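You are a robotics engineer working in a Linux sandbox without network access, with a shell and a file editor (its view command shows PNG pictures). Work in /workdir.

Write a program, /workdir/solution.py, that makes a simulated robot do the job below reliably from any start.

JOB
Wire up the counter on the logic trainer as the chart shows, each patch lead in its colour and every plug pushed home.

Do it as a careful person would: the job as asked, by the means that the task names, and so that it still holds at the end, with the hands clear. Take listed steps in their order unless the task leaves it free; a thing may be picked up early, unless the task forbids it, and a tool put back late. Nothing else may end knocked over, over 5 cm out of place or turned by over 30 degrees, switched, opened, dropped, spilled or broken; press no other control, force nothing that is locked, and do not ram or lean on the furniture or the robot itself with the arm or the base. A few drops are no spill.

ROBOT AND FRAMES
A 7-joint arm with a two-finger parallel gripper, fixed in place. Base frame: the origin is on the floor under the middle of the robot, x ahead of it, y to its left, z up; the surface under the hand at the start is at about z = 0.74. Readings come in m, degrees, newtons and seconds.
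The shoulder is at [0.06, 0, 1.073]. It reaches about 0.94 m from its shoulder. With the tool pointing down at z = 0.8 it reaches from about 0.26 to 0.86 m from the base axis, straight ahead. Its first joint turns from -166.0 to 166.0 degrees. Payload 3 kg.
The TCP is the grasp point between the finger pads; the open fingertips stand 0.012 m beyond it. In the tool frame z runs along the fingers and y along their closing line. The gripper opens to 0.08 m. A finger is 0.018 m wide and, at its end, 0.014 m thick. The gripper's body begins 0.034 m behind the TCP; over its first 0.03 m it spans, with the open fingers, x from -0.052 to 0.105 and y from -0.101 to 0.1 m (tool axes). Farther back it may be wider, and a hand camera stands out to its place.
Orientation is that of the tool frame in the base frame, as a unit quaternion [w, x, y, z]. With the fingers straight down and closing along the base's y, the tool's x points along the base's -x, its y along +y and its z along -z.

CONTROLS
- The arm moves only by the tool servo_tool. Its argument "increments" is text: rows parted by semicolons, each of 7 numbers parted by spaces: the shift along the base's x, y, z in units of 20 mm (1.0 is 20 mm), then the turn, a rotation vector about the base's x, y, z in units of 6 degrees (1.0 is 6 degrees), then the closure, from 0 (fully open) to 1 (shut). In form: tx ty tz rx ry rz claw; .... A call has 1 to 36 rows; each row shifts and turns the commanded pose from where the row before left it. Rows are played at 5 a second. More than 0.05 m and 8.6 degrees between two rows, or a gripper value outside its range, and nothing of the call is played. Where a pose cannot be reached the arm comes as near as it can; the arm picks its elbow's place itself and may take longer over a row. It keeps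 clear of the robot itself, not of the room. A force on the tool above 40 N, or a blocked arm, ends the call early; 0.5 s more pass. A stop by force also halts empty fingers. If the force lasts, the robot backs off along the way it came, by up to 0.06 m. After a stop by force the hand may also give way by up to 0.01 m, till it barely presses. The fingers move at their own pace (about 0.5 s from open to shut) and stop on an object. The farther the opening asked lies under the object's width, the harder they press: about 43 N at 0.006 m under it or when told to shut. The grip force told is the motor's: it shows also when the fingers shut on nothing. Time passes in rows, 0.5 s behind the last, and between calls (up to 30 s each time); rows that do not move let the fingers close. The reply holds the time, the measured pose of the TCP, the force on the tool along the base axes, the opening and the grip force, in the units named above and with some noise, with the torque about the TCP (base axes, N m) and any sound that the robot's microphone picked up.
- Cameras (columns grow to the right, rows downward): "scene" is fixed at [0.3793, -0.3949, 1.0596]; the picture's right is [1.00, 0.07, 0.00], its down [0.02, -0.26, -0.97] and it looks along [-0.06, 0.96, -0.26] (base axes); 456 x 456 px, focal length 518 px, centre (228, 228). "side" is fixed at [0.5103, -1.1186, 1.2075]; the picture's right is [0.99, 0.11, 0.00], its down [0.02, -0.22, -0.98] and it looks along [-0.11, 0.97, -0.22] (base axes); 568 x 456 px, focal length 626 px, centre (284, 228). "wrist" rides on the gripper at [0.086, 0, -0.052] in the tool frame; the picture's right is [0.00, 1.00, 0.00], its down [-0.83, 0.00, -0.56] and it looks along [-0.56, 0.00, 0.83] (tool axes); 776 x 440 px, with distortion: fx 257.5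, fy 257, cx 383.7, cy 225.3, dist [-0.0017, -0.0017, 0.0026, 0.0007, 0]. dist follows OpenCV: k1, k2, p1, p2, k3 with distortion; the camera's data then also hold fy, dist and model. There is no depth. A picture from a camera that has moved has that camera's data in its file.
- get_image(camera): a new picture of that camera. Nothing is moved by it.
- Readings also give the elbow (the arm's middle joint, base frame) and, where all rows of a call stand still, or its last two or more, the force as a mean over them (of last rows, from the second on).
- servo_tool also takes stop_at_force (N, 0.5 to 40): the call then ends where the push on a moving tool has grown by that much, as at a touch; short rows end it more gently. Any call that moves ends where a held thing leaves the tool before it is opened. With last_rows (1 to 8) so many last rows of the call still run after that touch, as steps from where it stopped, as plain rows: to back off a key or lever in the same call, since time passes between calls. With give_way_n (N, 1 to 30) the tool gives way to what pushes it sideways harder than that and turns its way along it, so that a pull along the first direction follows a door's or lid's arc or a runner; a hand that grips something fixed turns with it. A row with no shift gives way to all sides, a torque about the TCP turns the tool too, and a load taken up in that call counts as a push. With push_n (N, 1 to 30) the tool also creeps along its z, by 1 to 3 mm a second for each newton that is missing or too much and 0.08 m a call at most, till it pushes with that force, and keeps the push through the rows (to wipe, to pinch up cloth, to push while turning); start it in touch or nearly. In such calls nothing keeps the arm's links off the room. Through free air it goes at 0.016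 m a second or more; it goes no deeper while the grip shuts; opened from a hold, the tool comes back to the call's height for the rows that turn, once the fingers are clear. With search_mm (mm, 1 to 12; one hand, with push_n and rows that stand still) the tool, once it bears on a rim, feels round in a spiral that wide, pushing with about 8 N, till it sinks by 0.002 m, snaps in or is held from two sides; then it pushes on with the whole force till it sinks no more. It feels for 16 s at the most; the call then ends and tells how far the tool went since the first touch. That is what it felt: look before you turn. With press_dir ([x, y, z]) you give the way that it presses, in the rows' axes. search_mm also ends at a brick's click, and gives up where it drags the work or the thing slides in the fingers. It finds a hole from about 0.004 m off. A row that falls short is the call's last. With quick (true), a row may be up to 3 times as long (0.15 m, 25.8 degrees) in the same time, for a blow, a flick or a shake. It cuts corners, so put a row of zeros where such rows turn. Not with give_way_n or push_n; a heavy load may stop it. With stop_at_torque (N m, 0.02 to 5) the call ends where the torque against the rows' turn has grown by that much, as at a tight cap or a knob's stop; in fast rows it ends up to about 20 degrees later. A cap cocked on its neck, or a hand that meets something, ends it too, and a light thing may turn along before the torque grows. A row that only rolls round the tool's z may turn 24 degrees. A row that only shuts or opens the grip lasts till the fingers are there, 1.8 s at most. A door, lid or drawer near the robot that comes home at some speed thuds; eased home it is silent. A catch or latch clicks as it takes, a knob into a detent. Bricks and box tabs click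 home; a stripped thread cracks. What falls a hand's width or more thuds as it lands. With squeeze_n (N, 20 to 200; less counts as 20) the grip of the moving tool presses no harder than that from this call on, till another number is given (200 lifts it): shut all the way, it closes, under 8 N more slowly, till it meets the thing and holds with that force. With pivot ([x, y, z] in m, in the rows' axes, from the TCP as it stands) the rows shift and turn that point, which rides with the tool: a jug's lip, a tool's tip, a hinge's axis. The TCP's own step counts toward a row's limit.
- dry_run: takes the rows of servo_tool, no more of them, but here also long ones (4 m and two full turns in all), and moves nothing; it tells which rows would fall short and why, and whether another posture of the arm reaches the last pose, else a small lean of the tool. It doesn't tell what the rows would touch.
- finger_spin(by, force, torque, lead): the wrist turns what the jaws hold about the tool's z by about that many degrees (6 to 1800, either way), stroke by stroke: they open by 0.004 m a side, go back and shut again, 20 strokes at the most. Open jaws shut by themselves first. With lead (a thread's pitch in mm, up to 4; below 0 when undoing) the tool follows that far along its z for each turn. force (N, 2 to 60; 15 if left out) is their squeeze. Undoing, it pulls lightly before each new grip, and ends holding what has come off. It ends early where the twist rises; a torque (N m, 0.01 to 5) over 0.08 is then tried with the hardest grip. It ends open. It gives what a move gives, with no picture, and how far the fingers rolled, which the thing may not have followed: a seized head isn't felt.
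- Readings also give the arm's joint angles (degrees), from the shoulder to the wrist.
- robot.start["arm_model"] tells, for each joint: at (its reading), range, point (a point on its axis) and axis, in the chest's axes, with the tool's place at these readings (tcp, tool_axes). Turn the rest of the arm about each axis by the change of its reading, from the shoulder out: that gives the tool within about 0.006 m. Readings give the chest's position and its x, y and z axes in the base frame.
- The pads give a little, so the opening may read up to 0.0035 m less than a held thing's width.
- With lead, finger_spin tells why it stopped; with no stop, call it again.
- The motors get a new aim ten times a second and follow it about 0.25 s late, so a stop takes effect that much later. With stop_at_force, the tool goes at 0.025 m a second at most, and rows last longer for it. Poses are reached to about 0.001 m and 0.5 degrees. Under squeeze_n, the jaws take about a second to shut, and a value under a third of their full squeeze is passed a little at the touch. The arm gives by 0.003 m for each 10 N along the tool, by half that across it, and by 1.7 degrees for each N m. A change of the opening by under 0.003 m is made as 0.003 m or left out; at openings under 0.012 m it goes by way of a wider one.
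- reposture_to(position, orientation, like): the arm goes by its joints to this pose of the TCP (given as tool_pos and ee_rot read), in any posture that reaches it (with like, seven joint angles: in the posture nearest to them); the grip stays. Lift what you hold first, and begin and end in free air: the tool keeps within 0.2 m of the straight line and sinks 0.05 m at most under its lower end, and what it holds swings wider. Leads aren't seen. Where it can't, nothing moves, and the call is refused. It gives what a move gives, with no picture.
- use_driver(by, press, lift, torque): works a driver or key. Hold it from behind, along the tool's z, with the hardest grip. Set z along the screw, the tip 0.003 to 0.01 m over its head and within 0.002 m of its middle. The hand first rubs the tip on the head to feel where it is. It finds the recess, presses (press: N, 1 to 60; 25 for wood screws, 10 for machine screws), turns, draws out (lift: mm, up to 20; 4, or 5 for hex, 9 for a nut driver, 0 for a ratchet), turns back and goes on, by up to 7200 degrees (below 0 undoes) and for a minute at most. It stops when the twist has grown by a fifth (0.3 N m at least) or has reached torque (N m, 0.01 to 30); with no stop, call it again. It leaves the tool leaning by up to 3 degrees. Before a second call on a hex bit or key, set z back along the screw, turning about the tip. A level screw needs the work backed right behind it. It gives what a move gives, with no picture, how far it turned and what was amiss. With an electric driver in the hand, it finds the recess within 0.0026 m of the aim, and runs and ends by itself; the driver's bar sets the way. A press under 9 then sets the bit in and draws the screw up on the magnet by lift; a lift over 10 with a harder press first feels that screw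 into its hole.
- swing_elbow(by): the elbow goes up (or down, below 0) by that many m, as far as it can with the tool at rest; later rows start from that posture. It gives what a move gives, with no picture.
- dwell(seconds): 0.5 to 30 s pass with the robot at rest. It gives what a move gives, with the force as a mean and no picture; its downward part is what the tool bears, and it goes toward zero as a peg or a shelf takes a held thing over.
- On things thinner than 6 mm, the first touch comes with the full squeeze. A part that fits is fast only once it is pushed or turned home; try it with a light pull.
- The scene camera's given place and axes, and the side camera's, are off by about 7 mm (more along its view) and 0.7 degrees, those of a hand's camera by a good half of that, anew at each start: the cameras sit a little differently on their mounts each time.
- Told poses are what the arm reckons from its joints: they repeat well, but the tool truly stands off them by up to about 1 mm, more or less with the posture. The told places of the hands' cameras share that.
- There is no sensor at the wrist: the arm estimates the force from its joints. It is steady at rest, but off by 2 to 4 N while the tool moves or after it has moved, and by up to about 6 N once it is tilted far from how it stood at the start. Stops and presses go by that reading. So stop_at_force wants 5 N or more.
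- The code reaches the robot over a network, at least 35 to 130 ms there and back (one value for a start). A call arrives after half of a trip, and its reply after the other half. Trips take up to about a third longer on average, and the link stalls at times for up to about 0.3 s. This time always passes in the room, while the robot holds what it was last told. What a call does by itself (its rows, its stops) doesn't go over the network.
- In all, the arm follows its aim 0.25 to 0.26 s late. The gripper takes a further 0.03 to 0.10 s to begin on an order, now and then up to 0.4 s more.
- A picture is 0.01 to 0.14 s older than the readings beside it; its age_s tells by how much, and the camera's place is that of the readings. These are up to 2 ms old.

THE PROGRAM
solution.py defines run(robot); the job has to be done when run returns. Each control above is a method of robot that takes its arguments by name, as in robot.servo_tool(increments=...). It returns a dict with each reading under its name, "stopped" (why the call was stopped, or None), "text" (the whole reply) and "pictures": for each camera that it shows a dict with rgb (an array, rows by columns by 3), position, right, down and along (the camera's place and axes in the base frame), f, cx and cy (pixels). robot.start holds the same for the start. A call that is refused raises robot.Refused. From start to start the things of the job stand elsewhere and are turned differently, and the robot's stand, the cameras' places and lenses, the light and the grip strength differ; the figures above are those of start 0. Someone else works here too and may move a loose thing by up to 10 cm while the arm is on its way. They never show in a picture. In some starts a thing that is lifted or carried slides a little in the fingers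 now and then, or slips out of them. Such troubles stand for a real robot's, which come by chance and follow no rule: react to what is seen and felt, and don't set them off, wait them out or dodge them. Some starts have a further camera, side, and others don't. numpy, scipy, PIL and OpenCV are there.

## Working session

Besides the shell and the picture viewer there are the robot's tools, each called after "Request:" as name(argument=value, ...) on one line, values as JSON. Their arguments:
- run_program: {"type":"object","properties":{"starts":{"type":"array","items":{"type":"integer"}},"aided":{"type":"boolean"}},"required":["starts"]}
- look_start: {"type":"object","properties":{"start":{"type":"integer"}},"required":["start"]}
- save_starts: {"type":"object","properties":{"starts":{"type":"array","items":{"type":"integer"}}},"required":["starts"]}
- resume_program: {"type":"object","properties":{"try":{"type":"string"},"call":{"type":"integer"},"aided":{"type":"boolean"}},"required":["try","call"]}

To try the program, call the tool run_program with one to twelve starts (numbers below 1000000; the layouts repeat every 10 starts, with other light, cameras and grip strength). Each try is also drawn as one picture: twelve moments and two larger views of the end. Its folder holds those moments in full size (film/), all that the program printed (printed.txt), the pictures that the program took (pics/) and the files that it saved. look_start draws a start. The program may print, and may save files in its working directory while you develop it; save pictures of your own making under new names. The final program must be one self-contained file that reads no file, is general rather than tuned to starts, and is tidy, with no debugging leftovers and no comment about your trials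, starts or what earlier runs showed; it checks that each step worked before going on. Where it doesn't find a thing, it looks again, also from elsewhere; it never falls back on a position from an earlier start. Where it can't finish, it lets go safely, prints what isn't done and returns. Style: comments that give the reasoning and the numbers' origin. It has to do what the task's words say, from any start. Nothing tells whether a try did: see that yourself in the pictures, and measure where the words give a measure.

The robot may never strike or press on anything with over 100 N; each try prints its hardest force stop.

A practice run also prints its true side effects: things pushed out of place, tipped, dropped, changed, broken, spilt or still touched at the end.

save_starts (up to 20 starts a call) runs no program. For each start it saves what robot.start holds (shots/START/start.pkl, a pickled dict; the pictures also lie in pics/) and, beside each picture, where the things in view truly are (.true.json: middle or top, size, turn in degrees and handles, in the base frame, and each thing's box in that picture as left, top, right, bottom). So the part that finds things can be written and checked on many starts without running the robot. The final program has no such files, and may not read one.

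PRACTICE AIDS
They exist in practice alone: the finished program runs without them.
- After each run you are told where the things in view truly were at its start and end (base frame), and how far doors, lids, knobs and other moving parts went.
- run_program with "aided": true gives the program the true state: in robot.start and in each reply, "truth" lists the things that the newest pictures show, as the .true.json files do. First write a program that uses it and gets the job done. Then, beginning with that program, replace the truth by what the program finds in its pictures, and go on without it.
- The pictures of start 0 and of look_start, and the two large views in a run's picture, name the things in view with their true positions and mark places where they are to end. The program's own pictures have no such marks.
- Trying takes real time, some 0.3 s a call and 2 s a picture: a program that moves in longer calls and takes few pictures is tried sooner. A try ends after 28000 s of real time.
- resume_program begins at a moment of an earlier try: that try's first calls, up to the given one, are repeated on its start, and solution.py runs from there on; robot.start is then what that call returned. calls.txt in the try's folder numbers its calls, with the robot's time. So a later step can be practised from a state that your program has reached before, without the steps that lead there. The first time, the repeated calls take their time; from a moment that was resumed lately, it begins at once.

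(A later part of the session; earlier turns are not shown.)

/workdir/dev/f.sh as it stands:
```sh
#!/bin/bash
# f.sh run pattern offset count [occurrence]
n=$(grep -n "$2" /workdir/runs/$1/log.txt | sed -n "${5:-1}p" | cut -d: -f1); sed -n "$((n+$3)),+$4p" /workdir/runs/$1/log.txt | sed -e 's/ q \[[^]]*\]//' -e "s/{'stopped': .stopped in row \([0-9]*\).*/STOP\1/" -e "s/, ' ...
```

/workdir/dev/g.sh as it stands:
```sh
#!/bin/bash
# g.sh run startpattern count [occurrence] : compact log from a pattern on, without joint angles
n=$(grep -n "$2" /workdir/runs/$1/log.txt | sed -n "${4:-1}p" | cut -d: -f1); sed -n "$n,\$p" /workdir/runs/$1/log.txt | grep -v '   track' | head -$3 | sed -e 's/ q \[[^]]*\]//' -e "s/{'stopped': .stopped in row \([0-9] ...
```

View /workdir/view/out.png

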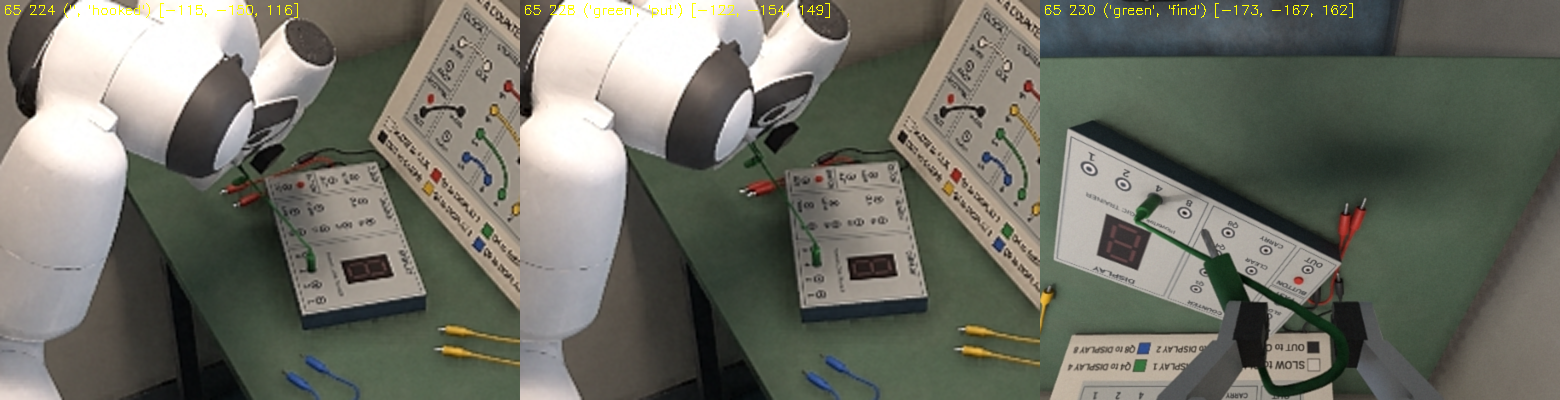

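```bash
cd /workdir; for r in runs/02[014]_*; do awk -v r=${r: -2} '/## pulled.*pop/{f=1} f&&/## (hang|laid|put)/{print r, $0} /## =====/{f=0}' $r/log.txt; done | grep -v 'not seen' | cut -c1-150 | head -30; echo; grep -h '## hang c' runs/024_start6[89]/log.txt | cut -c1-150 | head; dev/g.sh 024_start66 'left the tool' 3; dev/f.sh 024_start66 'left the tool' -22 24
```

```text
53 ## hang c [-1.3, 0.2, 15.7] tilt 1 | [([-284, -101, 150], 29, 56), ([-315, -84, 369], 35, 89)]
53 ## laid c [-0.4, 0.0, 15.8] tilt 1 | [([-262, -59, -25], 63, 18), ([-210, 30, 134], 35, 89)]
53 ## put c [-104.7, -5.1, 144.3] tilt 66 | [([-265, -67, -28], 59, 0), ([-236, 9, -28], 84, 0)]
56 ## hang c [-1.4, 0.5, 18.4] tilt 0 | [([-290, -106, 165], -94, 36), ([-313, -85, 366], 0, 90)]
56 ## laid c [-0.2, 0.3, 17.7] tilt 1 | [([-250, -35, -26], -71, 18), ([-211, 32, 132], 38, 89)]
56 ## put c [3.8, 23.9, 34.6] tilt 28 | [([-198, 28, -29], -153, 0), ([-189, 19, 121], -25, 80)]
58 ## hang c [0.1, 0.5, 18.2] tilt 0 | [([-189, -54, 131], 76, 61), ([-217, -59, 367], 0, 90)]
58 ## laid c [-0.3, 0.1, 16.9] tilt 0 | [([-222, -73, 128], 74, 72), ([-219, -59, 364], 0, 90)]
58 ## put c [-77.4, -20.6, 154.7] tilt 86 | [([-278, -47, -27], 27, 0), ([-230, 24, -23], -82, 22)]
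62 ## hang c [-0.2, 0.4, 18.4] tilt 1 | [([-305, -82, 186], 68, 73), ([-314, -84, 367], 38, 89)]
62 ## laid c [-0.3, 0.2, 19.0] tilt 2 | [([-241, 17, -19], 78, 37), ([-210, 31, 131], 38, 88)]
62 ## put c [-97.5, -4.2, 146.2] tilt 42 | [([-271, 28, -29], 151, 0), ([-230, 15, -26], 48, 18)]
62 ## hang c [0.3, -0.2, 17.8] tilt 1 | [([-314, -83, 366], -8, 89), ([-369, -102, 209], -144, 50)]
62 ## laid c [0.5, 0.2, 18.5] tilt 1 | [([-210, 31, 132], -8, 89), ([-231, 33, -21], -162, 30)]
62 ## put c [-79.3, 4.7, 143.6] tilt 19 | [([-214, 19, -12], 6, 68), ([-208, 5, -29], 71, 0)]
62 ## hang c [0.8, -0.2, 18.0] tilt 2 | [([-302, -91, 202], -70, 35), ([-314, -82, 367], -98, 88)]
62 ## laid c [1.9, -0.0, 18.2] tilt 4 | [([-213, 32, -26], -73, 18), ([-209, 32, 132], -98, 86)]
62 ## put c [-89.1, -0.1, 156.8] tilt 88 | [([-219, 20, -29], -38, 0), ([-215, 34, -29], 160, 0)]
62 ## hang c [-0.7, 0.5, 18.2] tilt 0 | [([-315, -84, 367], 0, 90), ([-322, -113, 159], -73, 72)]
62 ## laid c [-0.2, -0.3, 18.1] tilt 1 | [([-210, 31, 132], 39, 89), ([-292, -53, -17], -74, 44)]
62 ## put c [-3.5, 29.1, 45.7] tilt 16 | [([-184, 15, 108], 26, 49), ([-259, -14, -14], -117, 55)]
62 ## hang c [1.8, 0.0, 18.9] tilt 2 | [([-314, -81, 366], -81, 88), ([-303, -102, 153], 26, 45)]
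62 ## laid c [1.5, -0.4, 18.9] tilt 2 | [([-210, 31, 131], -81, 88), ([-133, -101, -26], 42, 17)]
62 ## put c [-118.1, 9.9, 138.7] tilt 70 | [([-234, -10, -29], -1, 0), ([-223, -43, -29], -40, 0)]
62 ## hang c [1.2, 0.5, 20.2] tilt 2 | [([-309, -111, 147], -101, 25), ([-313, -82, 364], 16, 88)]
62 ## laid c [1.0, -0.2, 19.7] tilt 2 | [([-275, -30, -28], 137, -6), ([-209, 32, 130], 16, 88)]
62 ## put c [-77.1, -12.2, 161.6] tilt 65 | [([-258, -25, -28], 68, 3), ([-219, 37, -29], 13, 0)]
63 ## hang c [-2.6, -0.1, 15.6] tilt 1 | [([-281, -106, 150], 31, 55), ([-311, -89, 370], 40, 89)]
63 ## laid c [-1.7, -0.7, 15.5] tilt 1 | [([-263, -62, -23], 69, 18), ([-213, 30, 135], 40, 89)]
63 ## put c [-127.5, -2.2, 125.7] tilt 75 | [([-261, -64, -26], 67, 0), ([-251, -14, -23], 140, 18)]

## hang c [10.0, -0.3, 7.0] tilt 90 | [([-175, -153, 108], -160, 81), ([-120, -135, 378], 0, 0)]
## hang c [9.3, -0.2, 6.6] tilt 90 | [([114, -113, 113], 10, 75), ([85, -142, 377], -175, 0)]
## hang c [11.5, 0.2, 6.3] tilt 90 | [([-302, -134, 109], -68, 80), ([-300, -80, 378], 50, 0)]
## hang c [11.9, 0.3, 9.6] tilt 90 | [([-299, -120, 104], -119, 70), ([-298, -80, 375], 51, 0)]
## hang c [12.5, -0.2, 7.3] tilt 90 | [([-289, -134, 110], -109, 74), ([-298, -79, 377], 51, 0)]
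## hang c [11.4, -0.3, 8.0] tilt 90 | [([-324, -152, 115], -126, 80), ([-299, -81, 376], 52, 0)]
## hang c [9.5, -0.4, 6.7] tilt 90 | [([-162, -155, 108], -157, 78), ([-120, -135, 377], 0, 0)]
## hang c [-29.6, 2.1, 287.4] tilt 10 | [([-156, -137, 97], -161, 80)]
## hang c [9.5, -0.0, 9.4] tilt 80 | [([114, -102, 116], 36, 74), ([85, -142, 375], -175, 10)]
## hang c [45.3, -2.2, 7.6] tilt 90 | [([-331, -111, 125], -38, 84), ([-285, -48, 377], 93, 0)]
  394 [99.9, -97.8, 28.6] 90 15 F [-0.1, -1.4, -0.7] w 0.0  STOP13, 'stopped in row 13': 'the held thing left the tool; the commanded pose is now the 
  395 [99.8, -113.1, 58.6] 90 15 F [-1.3, 0.1, -1.9] w 0.0  
## TROUBLE blue 8 the hand met something at the wall
  374 [25.0, -120.6, 164.8] -90 0 F [-1.7, -1.1, 0.1] w 25.6  
  376 [-30.2, -185.2, 150.4] -90 0 F [-0.3, -0.4, -0.1] w 25.6  
   plugs blue [(1.01, [-102, -201, -28], 161, 4), (0.95, [-43, -194, -25], -162, 18), (0.32, [-72, -120, -28], 102, -2)]
  378 repo 813.5 [-48.6, -148.1, 111.0] -162 0 F [0.4, -1.3, -0.3] w 25.6  
  380 [-18.9, -186.4, 59.7] -162 0 F [-0.8, -0.4, 1.0] w 25.6  
   plugs blue [(1.01, [-102, -201, -24], 162, -10), (0.85, [-43, -193, -23], -163, 12), (0.42, [-47, -193, -12], -122, 67)]
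## grasp [-34.0, -190.3, -14.3] 0.94 -163.0 0.0 24 -10 crowd 0
## table not seen
  382 [-34.1, -190.0, -1.0] -163 0 F [-1.0, -0.3, 1.2] w 25.6  
  383 [-34.5, -190.7, -14.8] -163 0 F [-0.6, 0.2, 0.8] w 25.6 {'stop_at_force': 8} 
  384 [-34.1, -190.4, -15.4] -163 0 F [-0.3, -0.0, 0.8] w 10.8 {'squeeze_n': 20} 
  385 [-33.7, -190.7, 69.9] -156 0 F [0.5, -0.4, -2.0] w 10.8  
  386 [-33.8, -190.3, 384.7] -156 0 F [0.2, -0.2, -1.9] w 10.8  
  387 [-128.5, -135.8, 385.4] 0 0 F [-0.3, -0.3, -0.6] w 10.8  
## hang not seen
  389 [24.9, -135.1, 148.9] 0 0 F [-1.1, -0.0, 1.2] w 10.8  
## laid not seen
  391 [100.7, -133.0, 70.1] 90 0 F [-0.6, -0.9, 0.2] w 10.8  
   seen 0.77 prior 78.43 beta 88.43 c [11.5, 0.7, 10.2] lane [100.0, -85.0, 0.0]
## before not seen
  393 [100.0, -120.9, 9.8] 90 20 F [0.2, -1.0, 0.4] w 10.8  
  394 [99.9, -97.8, 28.6] 90 15 F [-0.1, -1.4, -0.7] w 0.0  STOP13
  395 [99.8, -113.1, 58.6] 90 15 F [-1.3, 0.1, -1.9] w 0.0  
## TROUBLE blue 8 the hand met something at the wall
```

```bash
cd /workdir; wc -l src/*; sed -n 1,340p src/f_job.py
```

```text
  302 src/a_base.py
   36 src/b_cal.py
   35 src/c_see.py
  230 src/d_fit.py
  140 src/e_bench.py
  656 src/f_job.py
   37 src/x_dbg.py
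 1436 total


# A yard is a stretch of free mat on which a lead is laid out: the places of its far and its near plug.
FRONT_YARD = np.array([(-145, -135, 0), (-30, -135, 0)], float)
LEFT_YARD = np.array([(-325, -95, 0), (-220, 20, 0)], float)
SPARE_YARD = np.array([(110, -140, 0), (-120, -160, 0)], float)
# The chart: colour, first socket, second socket. The two leads that lie in front of the case go first,
# since the hand could not reach them past a full row of display sockets.
LEADS = [('green', '4', 'Q4'), ('blue', '8', 'Q8'), ('red', 'Q1', '1'), ('yellow', 'Q2', '2'),
         ('white', 'CLK', 'SLOW'), ('black', 'CLEAR', 'OUT')]
# Where the camera points at each socket, so that the fingers pass between the neighbours, the hand
# stays clear of the chart and the button, and the cord leaves towards its yard, not the table's edge.
SIDES = {'8': 30, '4': 30, '2': -45, '1': -45, 'Q8': -120, 'Q4': -120, 'Q2': 0, 'Q1': 0,
         'CLK': 0, 'SLOW': -115, 'CLEAR': -30, 'OUT': -110}
# Places on the case's top edge where a plug can be swung upright, and the azimuth into the case.
# The camera comes down over the panel there, so they lie between the rows of sockets.
LANES = [(np.array([x, y, 0.0]), side) for x, y, side in
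         ((100, -85, 90), (-86, -85, 90), (-140, 13, 0), (-140, -62, 0), (140, -12, 180))]
GRIP = np.array([-0.5, 0.0, 7.0])       # where the barrel is pinched, in the tool's frame
LOW = 70.0                              # the tool's height while it draws a lead over the table
HIGH = 115.0                            # and over the panel, where the loops of cord stand 80 mm high
HANGING = 385.0                         # where a whole lead hangs clear above those loops
SEATED = 28.0                           # the tool's height at a plug that is home
STILL = [(np.zeros(3), np.zeros(3))]


def at_height(place, height):
    return np.r_[place[:2], height]


class Scene:
    """Pictures of one moment, and what they show of a lead."""

    def __init__(self, bench, pictures):
        self.bench, self.views = bench, [bench.view(picture) for picture in pictures]
        self.likes = {colour: [likeness(view.rgb, bench.white, colour) for view in self.views] for colour, _, _ in LEADS}

    def join(self, other):
        self.views += other.views
        self.likes = {colour: likes + other.likes[colour] for colour, likes in self.likes.items()}

    def plugs(self, colour, middle, reach):
        """The loose plugs of a colour. A true one fits by 0.6 to 1, a false one by less and 0.2 under it,
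        and it lies within a cord's length of its lead's other end."""
        anchors = [SOCKETS[socket] for socket, lead in self.bench.filled.items() if lead == colour]
        plugs = [plug for plug in find_plugs(self.views, self.likes[colour], middle, reach)
                 if self.bench.clearance(plug.middle[None]) > 1 and plug.fit > 0.3
                 and all(np.linalg.norm(plug.middle - anchor) < CORD - TAIL for anchor in anchors)]
        log('   plugs', colour, [(round(float(p.fit), 2), np.round(p.middle).astype(int).tolist(), round(azimuth(p.axis)), round(np.degrees(np.arcsin(-p.axis[2])))) for p in plugs[:3]])  #D
        return [plug for plug in plugs[:2 - len(anchors)] if plug.fit > max(0.5, plugs[0].fit - 0.2)]

    def cord(self, colour, start, direction, length):
        return trace_cord(self.views, self.likes[colour], start, direction, length)

    def clutter(self, colour, middle):
        """Points, 2 mm apart, of the other leads round a place."""
        likes = np.max([likes for other, likes in self.likes.items() if other != colour], 0)
        points = np.vstack([grid(at_height(middle, ground(middle) + height), 25, 2.0) for height in (2, 6, 10)])
        return points[agreement(self.views, likes, points) > 0.4]


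def on_the_right(plug, plugs):
    """Whether a plug lies beside its lead's other one, and on the right as seen along their pins."""
    return any(np.linalg.norm(other.middle - plug.middle) < 60 and other.axis @ plug.axis > 0.5
               and np.cross(plug.axis, other.middle - plug.middle)[2] > 0 for other in plugs)


def caught(points, place, axes, opening, margin=0.0):
    """How many of these points the fingers would land on or close on."""
    x, y, z = ((points - place) @ axes).T
    return np.sum((np.abs(x) < 9 + margin) & (np.abs(y) < opening / 2 + 14 + margin) & (z < 13 + margin))


class Job:
    def __init__(self, robot):
        self.arm = Arm(robot)
        robot.arm = self.arm  #D
        self.bench = Bench(self.arm)
        self.hints = {}     # colour: where its loose plug was last seen or laid
        self.random = np.random.default_rng(0)
        log('## frame', self.arm.frame.origin, self.arm.frame.yaw, 'mount', self.bench.mount * 10, 'edges', [np.round([self.bench.inside(e, np.array(p)) for p in ([-150, 0, 0], [150, 0, 0], [0, -150, 0])]).tolist() for e in self.bench.edges])  #D

    def tag(self, *tag):  #D
        self.arm.robot.tag = tag  #D

    def yard(self, places):
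        """A yard kept off the table's edge and the wall by three times the scatter of a hanging plug."""
        far = at_height(self.arm.in_reach(at_height(places[0], HANGING)), 0)
        return self.bench.keep_off(np.array([far, places[1]]), front=72, wall=95)

    def rise(self, height):
        if self.arm.place[2] < height - 2:
            self.arm.move(at_height(self.arm.place, height), speed=120)

    def withdraw(self):
        """Lifts the open hand clear. Where a loop of cord hooks onto a finger, the hand backs out
        sideways before it could lift the case (12 N), and False is given."""
        arm = self.arm
        for tries, way in enumerate((1, -1, -1, 1)):
            if arm.place[2] > 145 or arm.move(at_height(arm.place, 150), speed=25, stop_at_force=9):
                return tries == 0
            log('## hooked', arm.place, arm.force); scene_(arm, '', 'hooked')  #D
            arm.shift(-np.clip(arm.place[2] - 40, 0, 20) * UP, 40)
            arm.shift(40 * way * level(side_and_tilt(arm.axes)[0]), 25, stop_at_force=7)
        return False

    def look_from(self, places):
        """Looks down from these places, with the hand's broad side clear of the room's wall."""
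        places = [self.arm.in_reach(place) for place in self.bench.keep_off(np.array(places, float), wall=135)]
        self.rise(150)
        self.arm.reposture(places[0], hand(-90))
        pictures = [self.bench.look()]
        for place in places[1:]:
            self.arm.move(place, hand(-90), 200)
            pictures.append(self.bench.look())
        return Scene(self.bench, pictures)

    def survey(self):
        """Notes where each lead lies. Two rows of three views cover the table twice."""
        scene = self.look_from([(x, y, 220) for x, y in ((-220, -140), (0, -140), (200, -140), (200, 10), (0, 10), (-220, 10))])
        for colour, *sockets in LEADS:
            wired = all(socket in self.bench.filled for socket in sockets)
            plugs = [] if wired else scene.plugs(colour, np.array([-30, -50, 0]), 400)
            self.hints[colour] = plugs[0].middle if plugs else None
        return scene

    def look_near(self, spot):
        over = self.bench.keep_off(np.array([min(spot[0], 270), min(spot[1], 30), 165]), wall=190)
        return self.look_from([over + [-55, -15, 0], over + [55, 15, 0], over + [0, -50, -15]])

    def find(self, colour):
        """The loose plugs of a colour and the scene that shows them."""
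        for again in (False, True):
            if again or self.hints.get(colour) is None:
                self.survey()
            if self.hints[colour] is not None:
                scene = self.look_near(self.hints[colour])
                plugs = scene.plugs(colour, self.hints[colour], 150)
                if plugs:
                    return plugs, scene
        raise Trouble('no loose plug is found')

    def plan_grasp(self, plug, others, clutter):
        """The best way to pinch a plug across its barrel, camera on the pin's side, or None:
        (cost, the tool's place, its axes, the opening, where along the plug it is pinched)."""
        side, dip = azimuth(plug.axis), np.degrees(np.arcsin(-plug.axis[2]))
        barrels = np.vstack([np.zeros((0, 3))] + [other.at(np.arange(BACK + 4, FRONT, 3)) for other in others])
        plans = []
        # A pinch at -10 leaves the barrel's front half free for the wall, and 8 mm of it between the pads.
        # A grip that is askew by 20 degrees turns the plug as it closes, and needs a wider opening.
        for along, lean, (skew, opening) in itertools.product((-12, -10, -8, -6), (0, 10, -10, 20, -20),
                                                              ((0, 24), (0, 18), (0, 15), (20, 25), (-20, 25))):
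            axes = hand(side + skew, lean)
            place = plug.at(along) - axes @ GRIP
            tips = place + hand_points(opening)[0] @ axes.T
            lift = max(0, ground(place) + 1.5 - tips[:, 2].min())       # the fingertips just clear the table
            place = place + lift * UP
            crowd = caught(clutter, place, axes, opening)       # a cord gives up to 40, a barrel more
            cost = (abs(along + 10) / 2 + abs(dip + lean - 20) / 25 + abs(lean) / 10 + abs(skew) / 8
                    + abs(24 - opening) / 4 + lift / 2 + crowd / 8)
            if lift < 4.5 and crowd < 50 and not caught(barrels, place, axes, opening, BARREL):
                gap = self.bench.room(place, axes, opening)
                if gap > 2.5:
                    plans.append((cost + 12 / gap, place, axes, opening, along))
        return min(plans, key=lambda plan: plan[0], default=None)

    def close_on(self, place, axes):
        """Comes down gently on a place and shuts the fingers, lightly enough for a barrel to turn in them."""
        arm = self.arm
        arm.follow([(place + 40 * UP, axes), (place + 13 * UP, axes)], 100)
        arm.move(place, axes, 25, stop_at_force=8)
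        if arm.place[2] > place[2] + 3.5:
            raise Trouble('something lies under the fingers')
        arm.grip(0, squeeze_n=20)

    def pick(self, colour):
        """Picks up a loose plug of that colour; gives where along it the fingers pinch, and its swing."""
        arm = self.arm
        self.tag(colour, 'find')  #D
        plugs, scene = self.find(colour)
        self.hints[colour] = plugs[0].middle
        # A cord keeps the bend in which it lay. Begun with its left plug, it arches behind the sockets;
        # begun with the right one, it falls across them.
        plans = [(plan[0] - 5 * plug.fit + 10 * on_the_right(plug, plugs), plug, plan) for plug in plugs for plan in
                 [self.plan_grasp(plug, [other for other in plugs if other is not plug], scene.clutter(colour, plug.middle))] if plan]
        if not plans:
            raise Trouble('the plug lies too near to something')
        _, plug, (_, place, axes, arm.opening, _) = min(plans, key=lambda plan: plan[0])
        # Two near views fix the plug to a millimetre, and show that it is still there.
        self.tag(colour, 'near')  #D
        level_hand = hand(side_and_tilt(axes)[0])
        aside = level_hand[:, 1] * (45 if level_hand[:, 1] @ (place - [0, -120, 0]) < 0 else -45)
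        arm.reposture(at_height(place + aside, ground(place) + 145), level_hand)
        pictures = [self.bench.look()]
        arm.move(self.bench.keep_off(at_height(place - 15 * level_hand[:, 0], place[2] + 75), chart=40), level_hand)
        scene = Scene(self.bench, pictures + [self.bench.look()])
        plugs = scene.plugs(colour, plug.middle, 45)
        same = [other for other in plugs if np.linalg.norm(other.middle - plug.middle) < 12 and other.axis @ plug.axis > 0.8]
        plan = same and self.plan_grasp(same[0], [other for other in plugs if other not in same], scene.clutter(colour, plug.middle))
        if not plan:
            raise Trouble('the plug is not as it seemed')
        _, place, axes, arm.opening, along = plan
        log('## grasp', place, plan[0], np.round(side_and_tilt(axes)[0]), np.round(np.linalg.norm(side_and_tilt(axes)[1])), arm.opening, along, 'crowd', caught(scene.clutter(colour, plug.middle), place, axes, arm.opening)); inhand(arm, colour, 'table')  #D
        self.close_on(place, axes)
        if not self.has_barrel():
            arm.grip(plan[3])
            raise Trouble('the fingers missed the barrel')
        arm.follow([(place + 25 * UP, axes), (at_height(place, max(LOW, place[2] + 70)), hand(arm.easy_side()))], 100)
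        return along, swing_of(Plug(GRIP, same[0].axis @ axes))

    def has_barrel(self):
        return 8.5 < self.arm.width < 13        # the barrel reads 10 to 12, the cord 2 to 3

    def check_hold(self):
        if not self.has_barrel():
            raise Trouble('the barrel has slipped from the fingers')

    def pinch_cord(self, colour, length):
        """Takes a lead by its cord, as near to a loose plug as may be and within length of it."""
        arm = self.arm
        self.tag(colour, 'fetch')  #D
        scene, spot = self.survey(), self.hints[colour]
        if spot is None:
            raise Trouble('the lead is not found')
        scene.join(self.look_near(spot))
        plugs = scene.plugs(colour, spot, 150)
        cords = [scene.cord(colour, plug.at(TAIL), -plug.axis, length + 2 * STEP) for plug in plugs]
        plans = []
        for cord in cords:
            log('   cord', len(cord), np.round(cord[::6]).astype(int).tolist())  #D
            own = np.vstack([plug.at(np.arange(BACK, TIP, 3)) for plug in plugs] + [other for other in cords if other is not cord])
            for i in range(3, len(cord) - 2):
                way = unit(cord[i - 2] - cord[i + 2])
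                place = at_height(cord[i], max(cord[i, 2] + 4, ground(cord[i]) + 12.5))
                clutter = scene.clutter(colour, place)
                for side, opening in itertools.product((0, 180), (18, 12)):
                    axes = hand(azimuth(way) + side)
                    gap = self.bench.room(place, axes, opening)
                    if gap > 2.5 and abs(way[2]) < 0.75:
                        crowd = caught(clutter, place, axes, opening, 1) + 15 * caught(own, place, axes, opening, 3)
                        # The random part keeps a second try off the very spot where the first one failed.
                        plans.append((i * STEP / 30 + side / 180 + (18 - opening) / 4 + crowd / 4 + 15 / gap
                                      + self.random.uniform(0, 1), place, axes, opening))
        if not plans:
            raise Trouble('no free stretch of its cord is seen')
        _, place, axes, arm.opening = min(plans, key=lambda plan: plan[0])
        log('## pinch', place, side_and_tilt(axes)[0], arm.opening, min(plans, key=lambda plan: plan[0])[0])  #D
        arm.reposture(at_height(place, 150), axes)
        self.close_on(place, axes)
        if arm.width < 1.2:
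            raise Trouble('the cord is not between the fingers')

    def sides(self, socket, lean=0.0):
        """The camera's azimuths that leave the hand room at a socket, the best one first."""
        sides = [SIDES[socket] + change for change in (0, 45, -45, -90)]
        return [side for side in sides if self.bench.room(SOCKETS[socket] + SEATED * UP, hand(side, lean), 18) > 2.5] or sides[:1]

    def pull(self):
        """Pulls the held plug out of its socket, which it leaves after 11 mm. A tight one lifts the
        case instead; if it has not yielded to that weight in three seconds, False is given."""
        arm, heard = self.arm, len(self.arm.heard)
        start = arm.place  #D
        arm.play([(2 * UP, np.zeros(3))] * 9 + STILL * 15, give_way_n=3)
        log('## pulled', arm.place - start, arm.force, arm.heard[heard:])  #D
        free = 'pop' in arm.heard[heard:] or (arm.force[2] > -7 and self.has_barrel())
        if not free:
            arm.shift(-18 * UP, 10)
        return free

    def press(self, force):
        """Pushes straight down for 1.4 s, giving way to what guides the plug sideways."""
        self.arm.play(STILL * 7, push_n=force, give_way_n=2 if force < 20 else 3, press_dir=[0, 0, -1])

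    def press_again(self):
        """Pushes a held plug home that a tug may have raised in its socket, and lets go of it."""
        self.press(29)
        self.press(29)
        self.ease_off()
        self.arm.grip(18)
        return self.withdraw()

    def regrip(self, socket, deed):
        """Grips a plug in its socket by the barrel and does a deed with it; tells whether that worked.
        A finger may land on the cord, so side after side is tried."""
        arm, place = self.arm, SOCKETS[socket] + SEATED * UP
        self.tag(self.bench.filled[socket], 'unplug')  #D
        for side in self.sides(socket):
            arm.opening, axes = 18, hand(side)
            arm.reposture(at_height(place, 150), axes)
            arm.move(at_height(place, 85), axes, 60, rest=1)
            self.bench.look(tolerance=0)
            arm.move(place, axes, 25, stop_at_force=8)
            log('## unplug', deed.__name__, socket, side, arm.place)  #D
            if arm.place[2] < SEATED + 4:
                arm.grip(0, squeeze_n=200)
                if self.has_barrel() and deed():
                    return True
                arm.grip(18)
            self.withdraw()
        return False

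    def draw_out(self, colour, yard):
        """Draws the held lead slowly out from among the others and lays it in its yard. Where it
        catches, it is eased and drawn from another side; 7 N would not yet move a plug or the case."""
        arm, start = self.arm, self.arm.place
        self.rise(start[2] + 30)
        for aside in ((0, 0, 0), (-80, 0, 0), (80, -40, 0), (0, -90, 0)):
            if arm.move(arm.in_reach(at_height(start + aside, HANGING)), speed=25, stop_at_force=7):
                self.let_go(colour, None, yard)
                return
            log('## caught', arm.place, arm.force); scene_(arm, colour, 'caught')  #D
            arm.shift(-np.clip(arm.place[2] - HIGH, 0, 50) * UP)
        self.put_down(colour, arm.place, arm.axes)

    def lay(self, colour, yard):
        """Lifts the whole lead over everything and lays its far end in the yard, pin trailing."""
        arm, way = self.arm, unit(yard[1] - yard[0])
        axes = hand(azimuth(way))
        # The lead hangs 290 mm down and 40 mm behind, and swings once a second; easing each move
        # over that time leaves it hanging still.
        arm.move(arm.in_reach(at_height(arm.place, HANGING)), speed=130, ease=5)
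        arm.move(yard[0] + 16 * way + HANGING * UP, axes, 130, ease=5)
        if arm.width < 1.2:
            raise Trouble('the lead has slipped out')
        scene_(arm, colour, 'hang')  #D
        arm.follow([(yard[0] + ahead * way + height * UP, axes) for ahead, height in
                    ((16, 275), (28, 247), (120, 228), (170, 150))], 80, ease=3)
        scene_(arm, colour, 'laid')  #D
        self.hints[colour] = yard.mean(0)

    def put_down(self, colour, spot, axes):
        """Lowers what is held over a spot till it bears or the hand is near something, and lets go."""
        arm = self.arm
        heights = np.arange(LOW, ground(spot) + 13, -4.0)
        free = list(itertools.takewhile(lambda z: self.bench.room(at_height(spot, z), axes, 26) > 4, heights))
        arm.follow([(at_height(spot, max(arm.place[2], LOW)), axes), (at_height(spot, min(free[:10], default=LOW)), axes)], 80)
        arm.move(at_height(spot, min(free, default=LOW)), axes, 20, stop_at_force=6)
        arm.grip(26)
        self.hints[colour] = spot
        self.withdraw()
```

```bash
cd /workdir; sed -n 340,720p src/f_job.py
```

```text
        self.withdraw()

    def carry(self, goal, axes, anchor):
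        """Takes the held plug across the panel. A first plug goes low, which draws its other end least
        towards the case. A second one goes in an arc over the first that keeps the cord nearly taut,
        so that it hangs clear of the fingers and does not wind round the other plugs."""
        places = np.linspace(self.arm.place, goal, 2)
        places[:, 2] = HIGH - 20
        if anchor:
            places = np.vstack([np.linspace(places[0], SOCKETS[anchor], 4), np.linspace(SOCKETS[anchor], goal, 4)[1:]])
            spans = np.linalg.norm(places[:, :2] - SOCKETS[anchor][:2], axis=1)
            places[:, 2] = np.maximum(HIGH, TOP + np.sqrt(np.maximum(180 ** 2 - spans ** 2, 0)))
        self.arm.follow([(places[0], self.arm.axes)] + [(place, axes) for place in [*places, goal]], 100, rest=1)

    def choose_lane(self, near):
        """The free lane that is nearest to a place."""
        def cost(lane):
            edge, side = lane
            blocked = min(self.bench.room(edge - out * level(side) + height * UP, hand(side, lean), 11)
                          for out, height, lean in ((38, 9, -21), (18, 24, -18))) < 3
            return np.linalg.norm(edge - 40 * level(side) - near) + 1000 * blocked
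        return min(LANES, key=cost)

    def swing_upright(self, colour, lane, along, swing):
        """Presses the pin against the case's wall so that the plug turns between the pads until it
        points nearly along the fingers."""
        arm, (edge, side) = self.arm, lane
        inward, length = level(side), TIP - along
        goal = edge - 48 * inward + LOW * UP
        if (ground(np.linspace(arm.place, goal, 12), 15) == 0).any():
            self.rise(HIGH)
            arm.move(at_height(goal, HIGH), hand(side), 120)
        arm.move(goal, hand(side), 120)
        self.check_hold()
        self.tag(colour, 'before')  #D
        view = self.bench.view(self.bench.look(tolerance=0))
        plug = fit_held(view, shades(view.rgb, self.bench.white), likeness(view.rgb, self.bench.white, colour),
                        arm.place, arm.axes, GRIP, along, [0.56, 0, 0.83], swing + np.arange(-20, 21, 2))
        log('   seen', plug.fit, 'prior', swing, 'beta', swing_of(plug), 'c', plug.middle, 'lane', edge); inhand(arm, colour, 'before')  #D
        # The arc begins beyond the largest likely swing, since a lower pin just meets the wall later.
        # The pin has to point down by some 20 degrees, or the wall would push it back instead; the
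        # hand leans for that, by 23 degrees at most, where the camera comes near the panel.
        swing, pinch = max(swing, swing_of(plug)) + 2, plug.at(along) * [1, 0, 1]
        lean = -np.clip(swing - 70, 0, 23)
        poses = []
        for share in np.linspace(0, 1, 18):
            slant, late = np.radians((swing + lean) * (1 - share)), max(0, 2 * share - 1)
            axes = hand(side, lean * (1 - late))
            tip = edge + inward * (1 - 3 * late ** 2) - 12 * UP
            poses.append((tip - length * (inward * np.sin(slant) - UP * np.cos(slant)) - axes @ pinch, axes))
        first, axes = poses[0]
        arm.follow([(at_height(first - 12 * inward, LOW - 10), axes), (first - 6 * inward, axes)], 90)
        if not arm.follow(poses, 30):
            arm.shift(30 * UP - 15 * inward)
            raise Trouble('the hand met something at the wall')
        arm.grip(0, squeeze_n=200)
        self.check_hold()

    def shoot(self):
        """A view of the held plug, which also brings the frame up to date, with the tool's pose."""
        return self.bench.view(self.bench.look(tolerance=0)), self.arm.place, self.arm.axes

    def press_flat(self, colour, lane, force):
        """Presses the barrel flat against the wall, which leaves it straight within a degree or two.
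        Gives a shot of it, and its middle in the tool's frame to about 2 mm."""
        arm, (edge, side) = self.arm, lane
        inward, axes = level(side), hand(side)
        # At a height of 16 the fingertips clear the panel, and the pin the table, by 4 mm. The barrel
        # turns at 5 N until it lies flat, and then not before 14 N.
        arm.follow([(edge - out * inward + height * UP, axes) for out, height in ((13, arm.place[2]), (15, 16), (11, 16))], 60)
        felt = not arm.shift(18 * inward, 2.6, stop_at_force=force)
        touch = arm.pose[0]
        arm.follow([(arm.place - 8 * inward, axes), (arm.place - 20 * inward + 60 * UP, axes)], 90, rest=1)
        self.check_hold()
        self.tag(colour, 'upright')  #D
        shot = self.shoot()       # the push may have slid the case
        offset = np.clip((edge - arm.frame.from_base(touch)) @ inward - BARREL, -7, 4)
        middle = fit_nose([shot], np.array([offset, 0, 17 - offset]), UP)
        log('   flat', felt, middle, 'side', side); inhand(arm, colour, 'upright')  #D
        if not felt:
            raise Trouble('the plug did not meet the wall')
        return shot, middle

    def straighten(self, colour, lane):
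        """Presses the plug flat and checks the result; gives what press_flat does, and the swing that is left.
        Things on the table can pass for the pin, so a swing is the middle one of three views."""
        arm = self.arm
        for force in (8, 10):
            shot, middle = self.press_flat(colour, lane, force)
            swings = [pin_swing(shot, self.bench.white, middle)]
            # Only a plug that is held short gives the wall's edge the lever to turn it too far.
            least = -25 if middle[2] < 21 else 0
            log('   swing', swings[0])  #D
            for shift in ((0, 25, -15), (-20, -45, 0)) if abs(max(swings[0], least)) > 4 else ():
                arm.move(arm.place + arm.axes @ shift, speed=80, rest=1)
                swings.append(pin_swing(self.shoot(), self.bench.white, middle))
            swing = max(np.median(swings), least)
            if len(swings) > 1: log('## swing', swing, np.array(swings)); inhand(self.arm, colour, 'upright')  #D
            if swing < 5:
                break
        # A weak grip lets the plug turn too far, a strong one too little. The hand makes up for that by
        # leaning, but not so far forward that the camera would meet the plugs.
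        return shot, middle, swing if abs(swing) > 4 and swing < 12 else 0.0

    def feel(self, place, axes):
        """Lowers the tool from 5 mm above a place till the pin bears; gives the height that it stops at."""
        arm = self.arm
        height = max(place[2] + 5, arm.place[2] + 3)
        arm.follow([(at_height(arm.place, height), axes), (at_height(place, height), axes)], 30, rest=1)
        arm.shift((place[2] - 10 - height) * UP, 8, stop_at_force=7)
        return arm.place[2]

    def insert(self, colour, socket, anchor, shot, middle, swing):
        """Pushes the upright plug home; if that fails, it is lifted out again and False is given."""
        arm, side = self.arm, self.sides(socket, -swing)[0]
        # From here on the plug's middle is in the plug's own axes, which stand upright as the hand leans.
        upright, axes, twist = hand(side), hand(side, -swing), turn([0, swing, 0])
        middle = (middle + FRONT * UP) @ twist - FRONT * UP
        aim = SOCKETS[socket] - upright @ (middle + TIP * UP)      # the tool's place when the tip is at the socket's mouth
        self.carry(aim + 14 * UP, axes, anchor)
        self.check_hold()
        self.tag(colour, 'hover')  #D
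        shots = [shot, self.shoot()]
        inhand(arm, colour, 'hover')  #D
        if self.bench.lost:
            raise Trouble('the trainer is not where it was')
        # A picture gives only the ray on which the plug lies. Touching the panel beside the socket, where
        # the fingers miss the neighbours, tells how far the plug stands out, and so its place on that ray.
        spots = sorted((aim + 7 * level(side + angle) for angle in (0, 180, 90, -90)),
                       key=lambda spot: -min(self.bench.room(spot, axes, 11), 6))
        floor = self.feel(spots[0] + 2 * UP, axes)
        if floor > aim[2] + 3.5:        # a cord under the pin would feel like that
            floor = min(floor, self.feel(spots[1] + 2 * UP, axes))
        guess = np.array([middle[0] - (floor - aim[2]), 0, floor - TIP])
        arm.move(at_height(arm.place, floor + 8), axes, 40, rest=1)
        self.check_hold()
        self.tag(colour, 'touch')  #D
        shots.append(self.shoot())
        middle = fit_nose([(view, place, tool @ twist) for view, place, tool in shots], guess, np.array([1.0, 0, 0]))
        mouth = locate_ring(shots[1][0], SOCKETS[socket], 2.0)
        aim = (SOCKETS[socket] if mouth is None else mouth) - upright @ (middle + TIP * UP)
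        log('   touch', middle, 'side', side, 'ring', None if mouth is None else mouth - SOCKETS[socket])  #D
        heard = len(arm.heard)
        # The mouth takes a pin that is 2 mm off, and it sinks by a millimetre or more where it does.
        for off in ((0, 0), (2.5, 0), (-2.5, 0), (5, 0), (-5, 0), (0, 2.5), (0, -2.5)):
            depth = floor - self.feel(aim + upright[:, :2] @ off, axes)
            log('   felt', off, 'depth', depth, 'hand', (arm.place - aim) @ upright)  #D
            if depth > 1.2 and self.push(floor, heard):
                break
            floor -= 0.2        # each touch pushes the plug back that far in the fingers
        self.tag(colour, 'in'); self.bench.look(); inhand(arm, colour, 'in ' + arm.heard[heard:])  #D
        pressed = arm.place[2]
        self.ease_off()
        self.ease_off()
        log('   sprang', arm.place[2] - pressed, arm.force)  #D
        # A plug that is home stays there within 0.6 mm; one that springs back has cord under its barrel.
        if 'snap' not in arm.heard[heard:] or arm.place[2] > pressed + 1.2:
            if self.pull():
                self.rise(HIGH)
                return False
            print(f'The {colour} plug in {socket} may not be home, and it sticks too fast to be pulled out.')
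            log('## TROUBLE stuck')  #D
            self.press(29)
            self.ease_off()
        self.bench.filled[socket] = colour
        arm.grip(18)
        if not self.withdraw() and 'pop' not in arm.heard[heard:]:
            self.regrip(socket, self.press_again)
        scene_(arm, colour, 'up')  #D
        return True

    def ease_off(self):
        """Takes the strain out of the arm, which gives by 0.4 mm for each newton."""
        self.arm.shift(UP * np.clip(0.4 * self.arm.force[2], 0, 14), 40)

    def push(self, floor, heard):
        """Pushes ever harder until the plug snaps home, rocking it in case it is wedged. Gives False
        if the first, light push shows that the pin is not in the socket."""
        arm = self.arm
        for force, rock in ((12, 0), (24, 0), (29, 0), (29, 3.5), (29, -7)):
            if rock:
                self.ease_off()
                arm.shift(rock * arm.axes[:, 0], 10)
            self.press(force)
            depth = floor - arm.place[2]
            log('   pushed', force, rock, arm.heard[heard:], 'depth', depth, 'F', arm.force @ arm.axes)  #D
            if depth < 4:
                self.ease_off()
                return False
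            if 'snap' not in arm.heard[heard:] and force > 25 and depth > 9:
                arm.shift(-4 * UP, 8)       # 9 N more than can be asked for
            if arm.place[2] < 21:       # lower, the fingers would reach the button
                break
            if 'snap' in arm.heard[heard:]:
                self.press(max(force, 24))      # the snap comes 1.5 mm before the barrel meets the panel
                log('   pushed on', 'depth', floor - arm.place[2], 'F', arm.force @ arm.axes)  #D
                break
        return True

    def let_go(self, colour, anchor, yard):
        """Puts down whatever is held in its yard, and lifts the hand. An upright plug is leant so
        that it falls with its pin away from its cord."""
        arm = self.arm
        if arm.opening == 0 and arm.width > 1.2:
            if anchor:      # 205 mm from its socket the cord lies straight but slack
                heading = azimuth(yard.mean(0) - SOCKETS[anchor])
                spot = self.bench.keep_off(SOCKETS[anchor] + 205 * level(heading), front=50, wall=95)
                self.carry(at_height(spot, HIGH), hand(heading), anchor)
            else:
                heading, spot = azimuth(yard[1] - yard[0]), yard[1]
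                with contextlib.suppress(Trouble):
                    self.lay(colour, yard)
            self.put_down(colour, spot, hand(heading, 30))
            scene_(arm, colour, 'put')  #D
        else:
            arm.grip(max(arm.opening, 18))
            self.withdraw()

    def take(self, colour, anchor, yard):
        """Picks up a plug. Where that fails twice, the whole lead is laid out afresh and None is given."""
        for _ in range(2):
            try:
                return self.pick(colour)
            except Trouble as trouble:
                print(f'{colour} lead: {trouble}')
                log('## TROUBLE', colour, trouble)  #D
                self.let_go(colour, anchor, yard)
        try:
            if not anchor:
                self.pinch_cord(colour, 150)
                self.draw_out(colour, yard)
            elif self.regrip(anchor, self.pull):
                del self.bench.filled[anchor]
                self.draw_out(colour, yard)
            else:       # pinched near its plug, the cord has the same reach as with the plug in the hand
                self.pinch_cord(colour, 40)
                self.let_go(colour, anchor, yard)
        except Trouble as trouble:
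            print(f'{colour} lead: {trouble}')
            log('## TROUBLE', colour, trouble)  #D
            self.let_go(colour, anchor, yard)
        return None

    def set_aside(self, colour):
        """Moves a loose lead to the front of the case, out of the left yard."""
        log('## =====', colour, 'aside', 0)  #D
        yard = self.yard(SPARE_YARD)
        if self.take(colour, None, yard):
            self.let_go(colour, None, yard)

    def plug_in(self, colour, socket, anchor):
        """One try at putting a loose plug into a socket; the lead's other end is in anchor, or loose."""
        yard = self.yard(FRONT_YARD if (anchor or socket).isdigit() else LEFT_YARD)
        grasp = self.take(colour, anchor, yard)
        if not grasp:
            return
        try:
            if not anchor:
                self.lay(colour, yard)
            lane = self.choose_lane(SOCKETS[anchor] if anchor else yard[0] + 200 * unit(yard[1] - yard[0]))
            self.swing_upright(colour, lane, *grasp)
            shot, middle, swing = self.straighten(colour, lane)
            if not self.insert(colour, socket, anchor, shot, middle, swing):
                # The pushes may have turned the plug in the fingers, or its swing was misread.
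                log('## TROUBLE', colour, socket, 'again')  #D
                self.carry(lane[0] - 30 * level(lane[1]) + LOW * UP, hand(lane[1]), anchor)
                shot, middle, again = self.straighten(colour, lane)
                if not self.insert(colour, socket, anchor, shot, middle, 0.0 if swing else again):
                    raise Trouble('it does not go home')
        except Trouble as trouble:
            print(f'{colour} plug for {socket}: {trouble}')
            log('## TROUBLE', colour, socket, trouble)  #D
            self.let_go(colour, anchor, yard)

    def wire(self, colour, sockets):
        """Plugs in those ends of a lead that are still loose."""
        for attempt in range(7):
            empty = [socket for socket in sockets if socket not in self.bench.filled]
            if empty and self.bench.lost:
                self.survey()
            if not empty or self.bench.lost:
                return
            log('## =====', colour, empty[0], attempt)  #D
            heard = len(self.arm.heard)
            self.plug_in(colour, empty[0], next((socket for socket in sockets if socket not in empty), None))
            if 'pop' in self.arm.heard[heard:]:
                self.check_sockets()

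    def check_sockets(self):
        """Strikes off each socket whose ring shows again: its plug has been pulled out."""
        self.tag('', 'check')  #D
        scene = self.look_from([(-110, -70, 150), (0, -30, 150), (110, -70, 150)])
        for socket in list(self.bench.filled):
            if any(locate_ring(view, SOCKETS[socket], 2.0) is not None for view in scene.views):
                log('## EMPTY', socket)  #D
                self.hints[self.bench.filled.pop(socket)] = None

    def undone(self):
        return [lead for lead in LEADS if not all(socket in self.bench.filled for socket in lead[1:])]


def run(robot):
    robot = Spy(robot)  #D
    try:
        job = Job(robot)
    except Trouble as trouble:
        print(f'Not done: no lead is wired, as {trouble}.')
        return
    for first_pass in (True, False):
        for colour, *sockets in job.undone():
            if first_pass and colour == 'red' and not job.bench.lost:
                job.set_aside('black')
            job.wire(colour, sockets)
        job.check_sockets()
    for colour, first, second in job.undone():
        print(f'Not done: the {colour} lead from {first} to {second}.')
    log('## END', len(job.bench.filled))  #D
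```

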